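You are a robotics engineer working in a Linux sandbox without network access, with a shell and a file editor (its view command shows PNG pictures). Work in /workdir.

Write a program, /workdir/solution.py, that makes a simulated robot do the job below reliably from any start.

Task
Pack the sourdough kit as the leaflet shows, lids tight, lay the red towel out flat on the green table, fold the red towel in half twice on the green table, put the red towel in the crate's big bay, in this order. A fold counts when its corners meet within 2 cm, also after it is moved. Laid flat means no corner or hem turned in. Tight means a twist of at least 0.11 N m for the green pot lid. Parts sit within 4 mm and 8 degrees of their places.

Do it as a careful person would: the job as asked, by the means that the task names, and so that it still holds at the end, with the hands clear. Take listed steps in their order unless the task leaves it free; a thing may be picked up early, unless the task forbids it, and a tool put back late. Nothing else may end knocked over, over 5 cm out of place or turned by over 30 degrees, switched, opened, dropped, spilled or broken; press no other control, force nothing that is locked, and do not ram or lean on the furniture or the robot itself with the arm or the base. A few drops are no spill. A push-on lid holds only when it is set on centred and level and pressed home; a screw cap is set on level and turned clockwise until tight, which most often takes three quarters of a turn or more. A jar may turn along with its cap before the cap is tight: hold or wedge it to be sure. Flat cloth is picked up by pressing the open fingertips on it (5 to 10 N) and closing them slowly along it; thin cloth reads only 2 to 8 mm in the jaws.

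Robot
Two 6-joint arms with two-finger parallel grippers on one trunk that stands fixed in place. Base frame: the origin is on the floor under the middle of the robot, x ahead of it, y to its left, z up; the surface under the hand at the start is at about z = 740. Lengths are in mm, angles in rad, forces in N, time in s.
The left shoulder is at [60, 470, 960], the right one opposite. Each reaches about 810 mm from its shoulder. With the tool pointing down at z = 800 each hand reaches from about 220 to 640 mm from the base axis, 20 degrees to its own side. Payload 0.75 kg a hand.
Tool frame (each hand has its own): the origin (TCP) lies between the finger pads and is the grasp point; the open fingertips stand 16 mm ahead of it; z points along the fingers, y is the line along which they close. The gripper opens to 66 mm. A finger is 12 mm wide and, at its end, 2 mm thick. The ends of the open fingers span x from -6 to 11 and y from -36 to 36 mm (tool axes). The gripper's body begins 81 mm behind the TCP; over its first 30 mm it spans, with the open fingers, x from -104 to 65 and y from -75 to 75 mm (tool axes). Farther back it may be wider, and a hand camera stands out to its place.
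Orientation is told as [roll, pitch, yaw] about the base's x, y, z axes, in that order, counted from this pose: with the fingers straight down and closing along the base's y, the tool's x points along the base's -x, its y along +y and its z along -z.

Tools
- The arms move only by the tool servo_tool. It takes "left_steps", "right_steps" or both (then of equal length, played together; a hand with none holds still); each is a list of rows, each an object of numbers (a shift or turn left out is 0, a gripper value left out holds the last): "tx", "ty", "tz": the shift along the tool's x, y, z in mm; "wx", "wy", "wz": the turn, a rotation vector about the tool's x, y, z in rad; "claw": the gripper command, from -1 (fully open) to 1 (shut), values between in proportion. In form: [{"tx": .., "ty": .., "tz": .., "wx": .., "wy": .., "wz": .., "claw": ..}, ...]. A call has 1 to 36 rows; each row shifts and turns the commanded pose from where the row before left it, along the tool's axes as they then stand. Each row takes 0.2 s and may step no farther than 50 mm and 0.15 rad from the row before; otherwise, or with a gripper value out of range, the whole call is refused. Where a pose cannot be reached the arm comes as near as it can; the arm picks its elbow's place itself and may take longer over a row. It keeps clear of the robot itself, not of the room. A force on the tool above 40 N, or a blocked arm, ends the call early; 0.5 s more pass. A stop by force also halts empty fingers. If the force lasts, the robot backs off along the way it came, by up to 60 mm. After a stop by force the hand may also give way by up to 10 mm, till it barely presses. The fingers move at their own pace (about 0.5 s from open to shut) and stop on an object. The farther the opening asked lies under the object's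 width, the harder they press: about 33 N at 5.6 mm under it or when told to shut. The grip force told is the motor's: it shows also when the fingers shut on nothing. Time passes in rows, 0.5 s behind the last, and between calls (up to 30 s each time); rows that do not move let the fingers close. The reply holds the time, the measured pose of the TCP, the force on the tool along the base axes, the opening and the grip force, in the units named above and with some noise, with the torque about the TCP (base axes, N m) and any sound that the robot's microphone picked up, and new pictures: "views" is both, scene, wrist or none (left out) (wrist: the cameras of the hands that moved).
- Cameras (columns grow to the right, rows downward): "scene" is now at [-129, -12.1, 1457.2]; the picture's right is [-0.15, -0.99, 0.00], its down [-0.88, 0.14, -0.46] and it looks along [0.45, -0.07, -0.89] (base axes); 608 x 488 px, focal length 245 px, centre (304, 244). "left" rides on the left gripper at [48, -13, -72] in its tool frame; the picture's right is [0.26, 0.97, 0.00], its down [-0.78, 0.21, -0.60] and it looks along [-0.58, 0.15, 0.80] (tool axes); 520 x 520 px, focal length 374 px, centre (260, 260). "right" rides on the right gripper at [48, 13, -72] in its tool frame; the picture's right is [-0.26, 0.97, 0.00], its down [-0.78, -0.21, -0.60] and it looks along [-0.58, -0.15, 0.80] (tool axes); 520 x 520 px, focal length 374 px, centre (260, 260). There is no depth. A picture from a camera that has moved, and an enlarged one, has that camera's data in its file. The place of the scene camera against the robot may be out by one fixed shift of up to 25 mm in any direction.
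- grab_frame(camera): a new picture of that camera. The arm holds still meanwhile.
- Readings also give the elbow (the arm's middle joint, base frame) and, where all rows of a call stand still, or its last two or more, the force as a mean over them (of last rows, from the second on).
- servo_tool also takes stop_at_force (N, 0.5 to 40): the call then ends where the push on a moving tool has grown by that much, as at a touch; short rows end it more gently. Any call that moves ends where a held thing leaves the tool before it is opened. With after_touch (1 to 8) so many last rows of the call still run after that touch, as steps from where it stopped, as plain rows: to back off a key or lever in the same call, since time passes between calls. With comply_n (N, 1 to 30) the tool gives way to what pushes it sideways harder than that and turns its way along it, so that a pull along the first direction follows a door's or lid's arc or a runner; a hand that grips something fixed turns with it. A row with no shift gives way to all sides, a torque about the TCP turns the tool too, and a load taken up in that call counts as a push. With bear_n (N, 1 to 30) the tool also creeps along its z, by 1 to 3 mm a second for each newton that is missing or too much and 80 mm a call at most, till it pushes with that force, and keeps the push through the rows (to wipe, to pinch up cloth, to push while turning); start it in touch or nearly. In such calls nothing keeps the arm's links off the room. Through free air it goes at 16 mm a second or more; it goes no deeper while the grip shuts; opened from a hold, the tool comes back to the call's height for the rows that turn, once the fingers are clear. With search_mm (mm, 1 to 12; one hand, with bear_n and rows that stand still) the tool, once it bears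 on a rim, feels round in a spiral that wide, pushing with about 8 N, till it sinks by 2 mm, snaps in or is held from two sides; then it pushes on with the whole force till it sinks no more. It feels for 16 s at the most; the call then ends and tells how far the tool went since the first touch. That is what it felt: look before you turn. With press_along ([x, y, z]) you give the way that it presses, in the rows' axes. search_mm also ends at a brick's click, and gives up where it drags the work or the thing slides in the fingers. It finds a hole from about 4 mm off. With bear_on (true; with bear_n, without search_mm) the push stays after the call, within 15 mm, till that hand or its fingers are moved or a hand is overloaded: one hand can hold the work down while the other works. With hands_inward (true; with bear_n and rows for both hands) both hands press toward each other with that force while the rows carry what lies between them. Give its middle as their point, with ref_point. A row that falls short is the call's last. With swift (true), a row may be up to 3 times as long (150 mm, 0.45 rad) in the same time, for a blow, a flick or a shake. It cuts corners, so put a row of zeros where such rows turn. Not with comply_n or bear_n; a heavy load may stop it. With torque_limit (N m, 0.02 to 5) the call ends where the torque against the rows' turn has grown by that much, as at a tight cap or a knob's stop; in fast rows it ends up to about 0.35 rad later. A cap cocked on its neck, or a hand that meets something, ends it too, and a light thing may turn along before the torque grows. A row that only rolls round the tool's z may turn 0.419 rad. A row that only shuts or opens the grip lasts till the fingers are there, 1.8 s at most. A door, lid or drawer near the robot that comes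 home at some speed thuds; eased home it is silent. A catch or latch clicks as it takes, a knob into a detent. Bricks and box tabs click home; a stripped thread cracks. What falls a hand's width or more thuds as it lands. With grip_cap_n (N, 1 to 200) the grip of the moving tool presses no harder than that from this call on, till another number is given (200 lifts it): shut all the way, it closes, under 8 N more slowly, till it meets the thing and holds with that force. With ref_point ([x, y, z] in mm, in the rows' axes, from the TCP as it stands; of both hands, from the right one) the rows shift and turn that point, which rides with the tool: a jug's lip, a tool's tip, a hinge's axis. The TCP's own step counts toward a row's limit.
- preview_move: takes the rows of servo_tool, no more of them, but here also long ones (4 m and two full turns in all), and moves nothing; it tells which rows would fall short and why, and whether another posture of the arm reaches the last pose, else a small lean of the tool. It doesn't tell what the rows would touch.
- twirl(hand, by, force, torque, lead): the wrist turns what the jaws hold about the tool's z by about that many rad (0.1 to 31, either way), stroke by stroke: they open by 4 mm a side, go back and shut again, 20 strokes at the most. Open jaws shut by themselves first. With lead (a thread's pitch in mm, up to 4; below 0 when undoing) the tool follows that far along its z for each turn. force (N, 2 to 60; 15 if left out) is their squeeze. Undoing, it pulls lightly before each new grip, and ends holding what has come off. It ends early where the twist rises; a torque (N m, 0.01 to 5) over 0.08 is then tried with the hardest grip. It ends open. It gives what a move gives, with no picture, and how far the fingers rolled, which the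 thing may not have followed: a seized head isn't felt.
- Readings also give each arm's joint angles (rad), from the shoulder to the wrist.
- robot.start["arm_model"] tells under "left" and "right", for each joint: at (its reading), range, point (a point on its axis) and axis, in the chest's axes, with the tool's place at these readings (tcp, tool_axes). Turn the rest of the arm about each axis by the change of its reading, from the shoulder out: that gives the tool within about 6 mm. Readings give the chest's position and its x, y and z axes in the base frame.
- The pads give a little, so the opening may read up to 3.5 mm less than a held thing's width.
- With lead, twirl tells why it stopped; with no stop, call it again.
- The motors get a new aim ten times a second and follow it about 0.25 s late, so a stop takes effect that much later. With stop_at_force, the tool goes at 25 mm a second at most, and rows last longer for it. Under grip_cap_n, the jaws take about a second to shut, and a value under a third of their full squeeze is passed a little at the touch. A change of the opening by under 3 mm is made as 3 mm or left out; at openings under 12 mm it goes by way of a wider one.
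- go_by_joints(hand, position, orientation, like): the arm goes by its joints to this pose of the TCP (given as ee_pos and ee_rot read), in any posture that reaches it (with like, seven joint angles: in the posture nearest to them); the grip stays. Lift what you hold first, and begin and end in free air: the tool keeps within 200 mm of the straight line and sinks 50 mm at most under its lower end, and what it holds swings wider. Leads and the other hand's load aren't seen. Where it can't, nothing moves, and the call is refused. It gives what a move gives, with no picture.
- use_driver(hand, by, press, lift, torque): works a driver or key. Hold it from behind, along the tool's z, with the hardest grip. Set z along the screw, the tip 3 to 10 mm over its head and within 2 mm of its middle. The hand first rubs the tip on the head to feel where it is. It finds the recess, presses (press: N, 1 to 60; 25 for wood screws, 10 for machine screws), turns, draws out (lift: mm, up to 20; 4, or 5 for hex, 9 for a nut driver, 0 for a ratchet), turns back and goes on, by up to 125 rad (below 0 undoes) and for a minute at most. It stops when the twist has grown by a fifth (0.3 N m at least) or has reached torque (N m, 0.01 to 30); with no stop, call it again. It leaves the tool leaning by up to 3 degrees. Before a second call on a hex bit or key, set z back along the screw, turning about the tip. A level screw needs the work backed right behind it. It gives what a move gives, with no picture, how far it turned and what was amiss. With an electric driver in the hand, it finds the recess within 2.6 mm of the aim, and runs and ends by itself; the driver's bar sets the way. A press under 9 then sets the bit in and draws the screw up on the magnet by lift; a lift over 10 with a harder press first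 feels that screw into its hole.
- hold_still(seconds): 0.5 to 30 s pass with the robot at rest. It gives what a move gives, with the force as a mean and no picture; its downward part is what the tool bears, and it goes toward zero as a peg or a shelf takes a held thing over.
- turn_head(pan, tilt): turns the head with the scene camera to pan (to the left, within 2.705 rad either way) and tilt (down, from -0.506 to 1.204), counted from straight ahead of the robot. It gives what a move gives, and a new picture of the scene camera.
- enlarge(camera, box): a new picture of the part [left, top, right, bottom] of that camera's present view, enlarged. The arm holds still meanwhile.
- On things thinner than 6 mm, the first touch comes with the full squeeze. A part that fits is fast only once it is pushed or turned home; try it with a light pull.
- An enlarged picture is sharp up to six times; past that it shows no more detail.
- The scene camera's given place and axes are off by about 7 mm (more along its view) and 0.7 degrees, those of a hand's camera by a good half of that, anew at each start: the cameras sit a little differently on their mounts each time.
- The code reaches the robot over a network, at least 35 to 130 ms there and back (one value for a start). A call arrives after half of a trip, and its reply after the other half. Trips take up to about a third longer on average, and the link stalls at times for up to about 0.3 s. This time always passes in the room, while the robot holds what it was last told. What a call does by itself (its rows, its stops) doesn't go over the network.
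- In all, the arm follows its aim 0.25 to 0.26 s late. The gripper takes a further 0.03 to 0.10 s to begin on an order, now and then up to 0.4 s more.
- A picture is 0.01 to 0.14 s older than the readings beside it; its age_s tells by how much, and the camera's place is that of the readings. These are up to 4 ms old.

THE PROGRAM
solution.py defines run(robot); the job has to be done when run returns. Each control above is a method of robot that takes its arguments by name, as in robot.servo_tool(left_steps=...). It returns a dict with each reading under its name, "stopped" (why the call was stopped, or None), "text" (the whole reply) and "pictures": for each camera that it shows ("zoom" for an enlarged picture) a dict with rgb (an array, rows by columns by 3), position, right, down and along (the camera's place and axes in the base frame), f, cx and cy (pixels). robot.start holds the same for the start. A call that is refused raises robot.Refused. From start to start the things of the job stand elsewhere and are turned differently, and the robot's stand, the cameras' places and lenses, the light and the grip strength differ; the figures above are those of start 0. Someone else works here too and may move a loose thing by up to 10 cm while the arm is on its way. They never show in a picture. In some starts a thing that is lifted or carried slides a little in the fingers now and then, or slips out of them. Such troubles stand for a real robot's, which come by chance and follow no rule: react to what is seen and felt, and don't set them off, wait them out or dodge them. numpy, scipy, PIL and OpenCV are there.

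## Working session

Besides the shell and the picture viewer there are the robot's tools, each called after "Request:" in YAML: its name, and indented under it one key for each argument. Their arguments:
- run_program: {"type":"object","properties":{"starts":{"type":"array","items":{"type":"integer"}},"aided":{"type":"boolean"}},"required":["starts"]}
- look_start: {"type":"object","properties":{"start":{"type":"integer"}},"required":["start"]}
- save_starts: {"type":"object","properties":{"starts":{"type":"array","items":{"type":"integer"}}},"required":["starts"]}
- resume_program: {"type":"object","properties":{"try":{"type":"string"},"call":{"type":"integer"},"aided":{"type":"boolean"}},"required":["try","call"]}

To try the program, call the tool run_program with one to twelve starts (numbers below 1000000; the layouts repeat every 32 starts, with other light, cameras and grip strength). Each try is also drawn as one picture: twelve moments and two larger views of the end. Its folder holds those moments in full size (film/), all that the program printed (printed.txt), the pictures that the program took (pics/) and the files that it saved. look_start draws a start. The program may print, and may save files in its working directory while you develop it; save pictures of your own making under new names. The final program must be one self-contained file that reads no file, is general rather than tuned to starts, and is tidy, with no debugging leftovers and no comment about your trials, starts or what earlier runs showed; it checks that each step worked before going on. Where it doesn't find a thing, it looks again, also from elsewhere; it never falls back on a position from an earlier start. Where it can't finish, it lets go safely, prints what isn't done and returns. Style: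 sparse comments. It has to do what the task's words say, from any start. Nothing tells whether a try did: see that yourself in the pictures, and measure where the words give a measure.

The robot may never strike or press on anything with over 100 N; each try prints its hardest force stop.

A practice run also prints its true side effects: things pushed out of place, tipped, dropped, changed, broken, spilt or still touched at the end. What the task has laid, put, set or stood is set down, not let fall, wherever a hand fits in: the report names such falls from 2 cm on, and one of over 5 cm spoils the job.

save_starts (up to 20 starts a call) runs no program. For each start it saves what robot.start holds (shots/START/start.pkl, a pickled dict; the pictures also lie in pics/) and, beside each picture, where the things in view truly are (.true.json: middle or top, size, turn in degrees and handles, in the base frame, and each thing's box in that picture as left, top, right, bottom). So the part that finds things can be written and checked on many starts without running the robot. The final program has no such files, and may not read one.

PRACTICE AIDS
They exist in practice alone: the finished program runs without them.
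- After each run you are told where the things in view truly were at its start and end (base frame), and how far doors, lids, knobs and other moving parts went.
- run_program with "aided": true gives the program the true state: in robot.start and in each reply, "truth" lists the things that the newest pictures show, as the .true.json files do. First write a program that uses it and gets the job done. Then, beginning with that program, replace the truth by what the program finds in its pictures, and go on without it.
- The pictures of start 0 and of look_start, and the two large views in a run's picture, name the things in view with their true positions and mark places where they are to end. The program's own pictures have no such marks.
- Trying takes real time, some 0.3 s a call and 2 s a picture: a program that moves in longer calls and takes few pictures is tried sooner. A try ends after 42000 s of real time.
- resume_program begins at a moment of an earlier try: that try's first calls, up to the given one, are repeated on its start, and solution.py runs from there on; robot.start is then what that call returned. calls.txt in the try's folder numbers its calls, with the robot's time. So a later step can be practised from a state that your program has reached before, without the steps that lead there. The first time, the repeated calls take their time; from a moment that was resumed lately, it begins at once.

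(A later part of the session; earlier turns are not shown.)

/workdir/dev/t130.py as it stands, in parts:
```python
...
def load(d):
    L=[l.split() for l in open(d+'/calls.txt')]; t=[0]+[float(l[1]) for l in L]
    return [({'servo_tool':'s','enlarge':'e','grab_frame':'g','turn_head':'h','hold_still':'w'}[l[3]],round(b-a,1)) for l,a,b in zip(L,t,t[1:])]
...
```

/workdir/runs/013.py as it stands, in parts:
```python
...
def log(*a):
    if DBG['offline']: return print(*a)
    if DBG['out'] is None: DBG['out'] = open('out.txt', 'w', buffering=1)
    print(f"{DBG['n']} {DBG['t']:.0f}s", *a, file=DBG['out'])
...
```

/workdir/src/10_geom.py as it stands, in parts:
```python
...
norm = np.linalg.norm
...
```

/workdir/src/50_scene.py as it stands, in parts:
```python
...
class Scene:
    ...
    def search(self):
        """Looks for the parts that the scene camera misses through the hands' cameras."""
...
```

```bash
cd /workdir; awk '/^def restore/{f=1} f' runs/039_start2/solution.py | tail -n +13 | cut -c1-260; for s in 145 148 151 163; do head -c 400 runs/055_start$s/printed.txt; done; python3 - <<'E'
import pickle,glob
for d in sorted(glob.glob('runs/039_*')):
    L=open(d+'/out.txt').read().splitlines(); T=[]
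    try:
        f=open(d+'/log.pkl','rb')
        while 1: T.append(pickle.load(f)[3])
    except Exception: pass
    print(d,[(l.split()[0],l.split()[3] if 'CHECK' in l else 'f1',int(T[int(l.split()[0])-1]/60) if T else 0) for l in L if 'CHECKPOINT' in l or 's fold1' in l][:6])
E
python3 -c "
from PIL import Image
for s in (136,163): print(Image.open('runs/055_start%d/film.png'%s).size)"
```

```text
    return rig, s, st['more']


STARTS = {0: [276, 86, 1070, 399, -216, 1014, -129, -12, 1457, 2449], 1: [464, 369, 983, 349, -44, 1018, -120, 9, 1465, 2760], 2: [364, 205, 1012, 328, -131, 1007, -124, -3, 1461, 2277], 3: [286, 40, 1076, 364, -279, 1003, -117, -4, 1468, 2683], 4: [360, 211, 
def identify(s):
    v = list(s['left_ee_pos']) + list(s['right_ee_pos']) + list(s['pictures']['scene']['position']) + [10 * s['pictures']['scene']['f']]
    return min(STARTS, key=lambda i: norm(np.subtract(STARTS[i], v)))
class Cap(BaseException): pass
_record = record
def record(*a):
    _record(*a)
    if _time.time() - DBG['t0'] > DBG.get('cap', 1e9): raise Cap
import traceback as _tb
def attempt(step):
    try: step(); return True
    except Exception: log('EXCEPTION', _tb.format_exc())
_take = Packer.take
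def take(self, arm, part, hold):
    ok = _take(self, arm, part, hold)
    where, lean, side = DBG.get('drops', {}).get(part.name, (None,) * 3)
    if ok and where and side in ('', arm.side):
        del DBG['drops'][part.name]; s = self.scene
        at = {'table': arm.tip * (1, 1, 0) + TABLE * Z, 'free': next(self.free_spots(Relief(s, part), 60), pose(arm.tip * (1, 1, 0) + TABLE * Z))[:3, 3], 'towel': GRID[s.towel > 0].mean(0) + 30 * Z, 'bay': carry(s.crate.T, 20 * Y), 'deck': carry(s.crate.T, [35
        T = reaching(arm, at + 95 * Z, downward(arm.radial(at)), min(180 - tilt(hold) / DEG + lean, 60))
        Relief(s, part).travel({arm: T})
        log('DROP', part.name, where, 'tilt %.0f' % (tilt(arm.tool @ arm.hold) / DEG))
        arm.grip(OPEN); arm.go(shifted(arm.tool, 30 * Z)); arm.grip(0); arm.check_load()
    return ok
Packer.take = take


def clear(rig, s, p):
    for _ in range(2):
        for part in sorted([t for t in s.parts if t.T is not None], key=lambda t: -t.height) + [s.rest]:
            if part.T is None or part.foot[1] > 520: continue
            cost, hold, arm = min(((*p.transfer(p.relief(part), arm, part, part.T), arm) for arm in rig.arms), key=lambda o: o[0] + 40 * (o[2] is rig.right))
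            if hold is None: log('CLEAR cannot', part.name); continue
            T = p.relief(part).best_pose(arm, part, part.T, hold, 22)[1]
            arm.grip(part.girth(hold) + 22)
            rig.follow({arm: Relief(s).route(arm, shifted(T, 45 * Z)) + arm.path(T, 90, shifted(T, 45 * Z))})
            arm.grip(0); log('CLEAR', part.name, arm.side, arm.width, 'real %.0f' % (_time.time() - DBG['t0']))
            spot = np.array([340, s.table.foot[1] + arm.sign * 680, TABLE + 150])
            arm.go(shifted(T, 130 * Z), reaching(arm, spot, downward(arm.radial(spot))), speed=240)
            arm.grip(OPEN); part.T = None
        s.survey()
        left = [t for t in DBG['now'] if t['name'] in list(TRUE_NAMES.values())[1:] + ['scraper rest'] and t['centre'][2] > 700 and t['centre'][1] < 520]
        log('CLEAR left', [(t['name'], t['centre']) for t in left])
        if not left: break
        for part in s.parts:
            if TRUE_NAMES[part.name] not in [t['name'] for t in left]: part.T = None
    s.parts, s.pots, s.lids, s.packed, s.rest.T, s.scraper.was_held, p.set_rest_aside = [], [], [], [s.brush, s.scraper], None, True, lambda: None
_survey = Scene.survey
def survey(self, *a):
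    old = dict(DBG['truth']); _survey(self, *a); DBG['now'] = [t for k, t in DBG['truth'].items() if old.get(k) is not t]
Scene.survey = survey


def gaps():
    C = np.array(DBG['truth']['red towel']['own_corners']); D = norm(C[:, None] - C, axis=2)
    return min(max(D[0, i], D[j, k]) for i, j, k in ((1, 2, 3), (2, 1, 3), (3, 1, 2))), D.max()
_quartered, _halved = Outline.is_quartered, Outline.is_halved
def is_quartered(self, play):
    log('GAP2', CREASE, '%.0f' % gaps()[1], _quartered(self, play), play, np.int32(sorted(cv2.minAreaRect(np.float32(self.points[:, :2]))[1])), '%.0f %.3f' % (self.flaw(), self.area)); return gaps()[1] < 50
def is_halved(self):
    log('GAP1', CREASE, '%.0f' % gaps()[0], _halved(self), np.int32(self.sides), '%.0f' % self.flaw()); return _halved(self) or gaps()[0] < 16
Outline.is_quartered, Outline.is_halved = is_quartered, is_halved
_lengthwise = Folder.fold_lengthwise
def fold_lengthwise(self):
    global CREASE
    CREASE = 82 - CREASE; log('FOLD1', CREASE, 'real %.0f' % (_time.time() - DBG['t0'])); return _lengthwise(self)
Folder.fold_lengthwise = fold_lengthwise
def run(robot):
    global CREASE
    _pickle.dump(robot.start, open('start.pkl', 'wb'))
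    rig = Rig(robot); s = Scene(rig); p, f = Packer(rig, s), Folder(rig, s)
    DBG.update(cap=95 * 60); CREASE = (44, 38)[identify(robot.start) % 2]; real = lambda: _time.time() - DBG['t0']
    try:
        s.survey(); gauge(s); s.calibrate(); attempt(lambda: clear(rig, s, p))
        for k in range(3):
            log('TOWEL', attempt(lambda: put_towel_away(s, p, f)), 'real %.0f' % real())
            s.survey(); cloth('END')
            if real() > DBG['cap'] - 1200: break
    except Cap: log('CAP')
Not done: the kit is not packed, and the towel is not folded and put away (not packed: brush, green pot, yellow pot, purple pot, blue pot, green lid, yellow lid, purple lid, blue lid).
Not done: the kit is not packed, and the towel is not folded and put away (not packed: yellow pot, purple pot, blue pot, green lid, yellow lid, purple lid, blue lid).
Not done: the kit is not packed, and the towel is not folded and put away (not packed: yellow lid, purple lid, blue lid).
Done: the kit is packed, and the folded towel lies in the bay.
runs/039_start12 [('191', 'aside', 10), ('393', 'flat', 55), ('427', 'f1', 59), ('427', 'fold1', 59), ('455', 'fold2', 64), ('553', 'aside', 71)]
runs/039_start15 [('169', 'aside', 8)]
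runs/039_start16 [('225', 'aside', 11), ('379', 'flat', 41), ('413', 'f1', 47), ('413', 'fold1', 47), ('484', 'aside', 59), ('664', 'flat', 81)]
runs/039_start17 [('157', 'aside', 8), ('563', 'flat', 80), ('597', 'f1', 84), ('606', 'aside', 84)]
runs/039_start18 [('136', 'aside', 8), ('235', 'flat', 21), ('269', 'f1', 28), ('269', 'fold1', 28), ('300', 'fold2', 39), ('419', 'aside', 50)]
runs/039_start2 [('202', 'aside', 9), ('312', 'flat', 26), ('346', 'f1', 34), ('346', 'fold1', 34), ('386', 'aside', 42), ('508', 'flat', 60)]
runs/039_start3 [('117', 'aside', 7), ('312', 'flat', 43), ('346', 'f1', 48), ('346', 'fold1', 48), ('372', 'fold2', 53), ('495', 'aside', 64)]
runs/039_start5 [('156', 'aside', 7)]
runs/039_start6 [('157', 'aside', 8)]
runs/039_start7 [('137', 'aside', 8), ('247', 'flat', 27), ('281', 'f1', 35), ('281', 'fold1', 35), ('323', 'aside', 46), ('431', 'flat', 63)]
runs/039_start8 [('195', 'aside', 10), ('305', 'flat', 32), ('339', 'f1', 40), ('339', 'fold1', 40), ('375', 'aside', 48)]
runs/039_start9 [('136', 'aside', 7), ('244', 'flat', 23), ('278', 'f1', 30), ('278', 'fold1', 30), ('333', 'aside', 38), ('505', 'flat', 67)]
(1280, 1000)
(1280, 1000)
```

View /workdir/runs/055_start163/film.png

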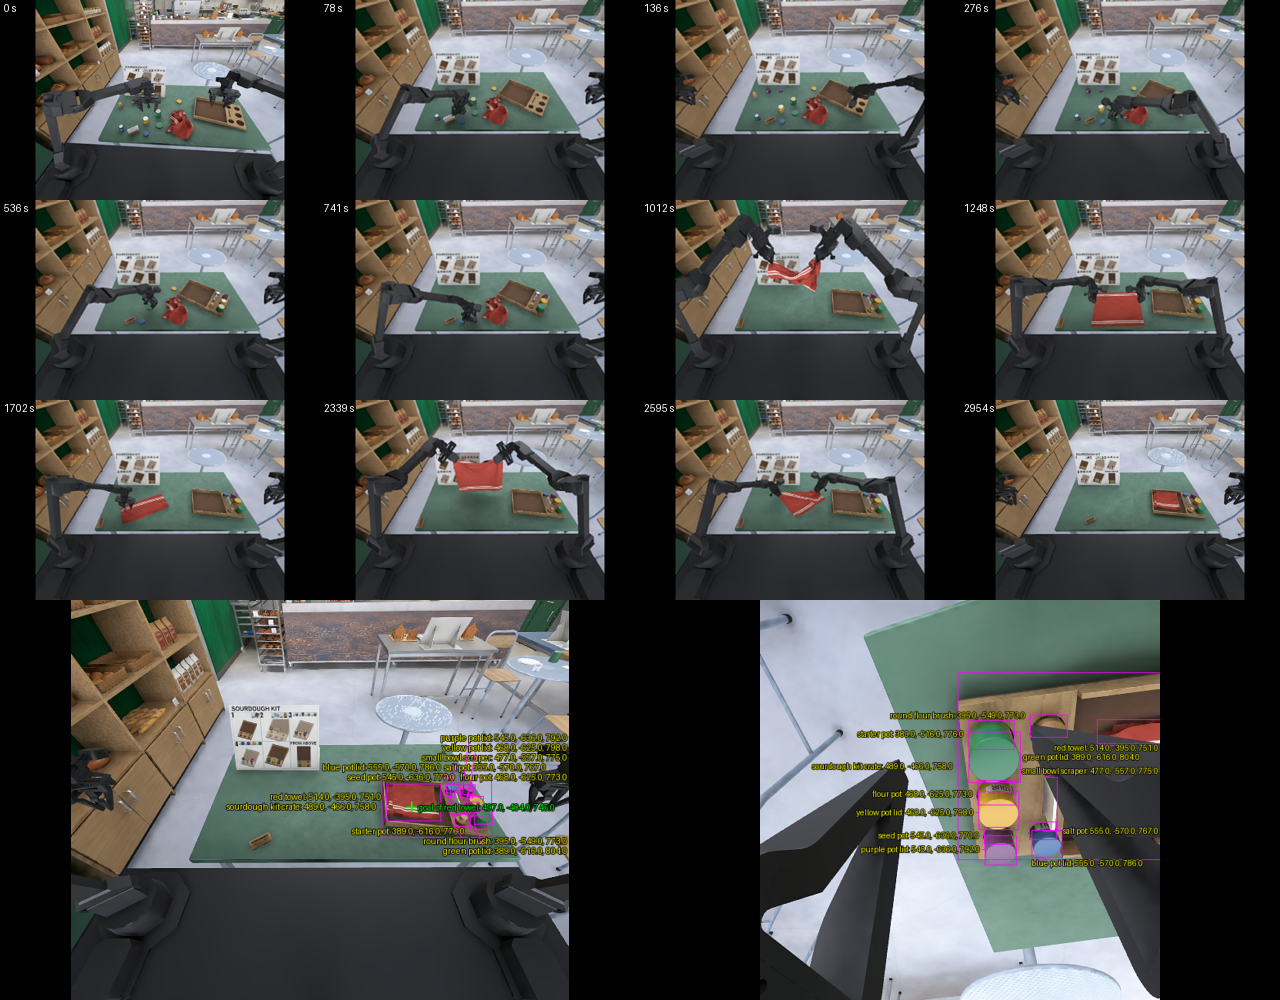

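```bash
cd /workdir; diff -rq src runs/src_055; cat ed.py; python3 - <<'E'
import glob,re,ast,numpy as np
for f in sorted(glob.glob('runs/0[345]*/out.txt')):
    if int(f[5:8])<35: continue
    L=open(f).read().splitlines()
    def g(x):
        c=np.array(ast.literal_eval(re.search(r'(\[\[.*?\]\])',x).group(1)),float); return int(max(np.linalg.norm(a-b) for a in c for b in c)),c
    for i,l in enumerate(L):
        if 'CLOTH towed' in l:
            pre=[x for x in L[:i] if 'CLOTH' in x]; post=[k for k in range(i+1,len(L)-1) if 'look area' in L[k]]
            if pre and post and 'CLOTH' in L[post[0]+1]:
                k=post[0]; G,c=g(L[k+1])
                print(f[5:-8],l.split()[0],g(pre[-1])[0],'->',G,re.search(r'area.*?\]',L[k]).group(0),np.int32(c-c.mean(0)).tolist(),[x.split('raised')[1] for x in L[:i] if 'raised' in x][-1])
E
grep -h "took scraper\|felt" runs/048_*/out.txt | awk '{print $3,$NF}' | sort | uniq -c | tr '\n' ';'
```

```text
def sub(f,a,b,n=1):
    p='/workdir/'+f; s=open(p).read(); assert s.count(a)==n,(f,s.count(a),a[:70]); open(p,'w').write(s.replace(a,b))
def between(f,a,b,new):
    p='/workdir/'+f; s=open(p).read(); assert s.count(a)==1,(f,s.count(a),a); i=s.index(a); j=s.index(b,i+1) if b else len(s); open(p,'w').write(s[:i]+new+s[j:])
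     11 felt 0.0;      1 took 11.7;      3 took 11.8;      3 took 11.9;      1 took 12.0;      1 took 12.1;      1 took 12.2;      8 took 2.7;      4 took 2.8;      6 took 2.9;      8 took 3.0;      3 took 3.1;      1 took 58.9;      1 took 59.0;Traceback (most recent call last):
  File "<stdin>", line 12, in <module>
IndexError: list index out of range
```

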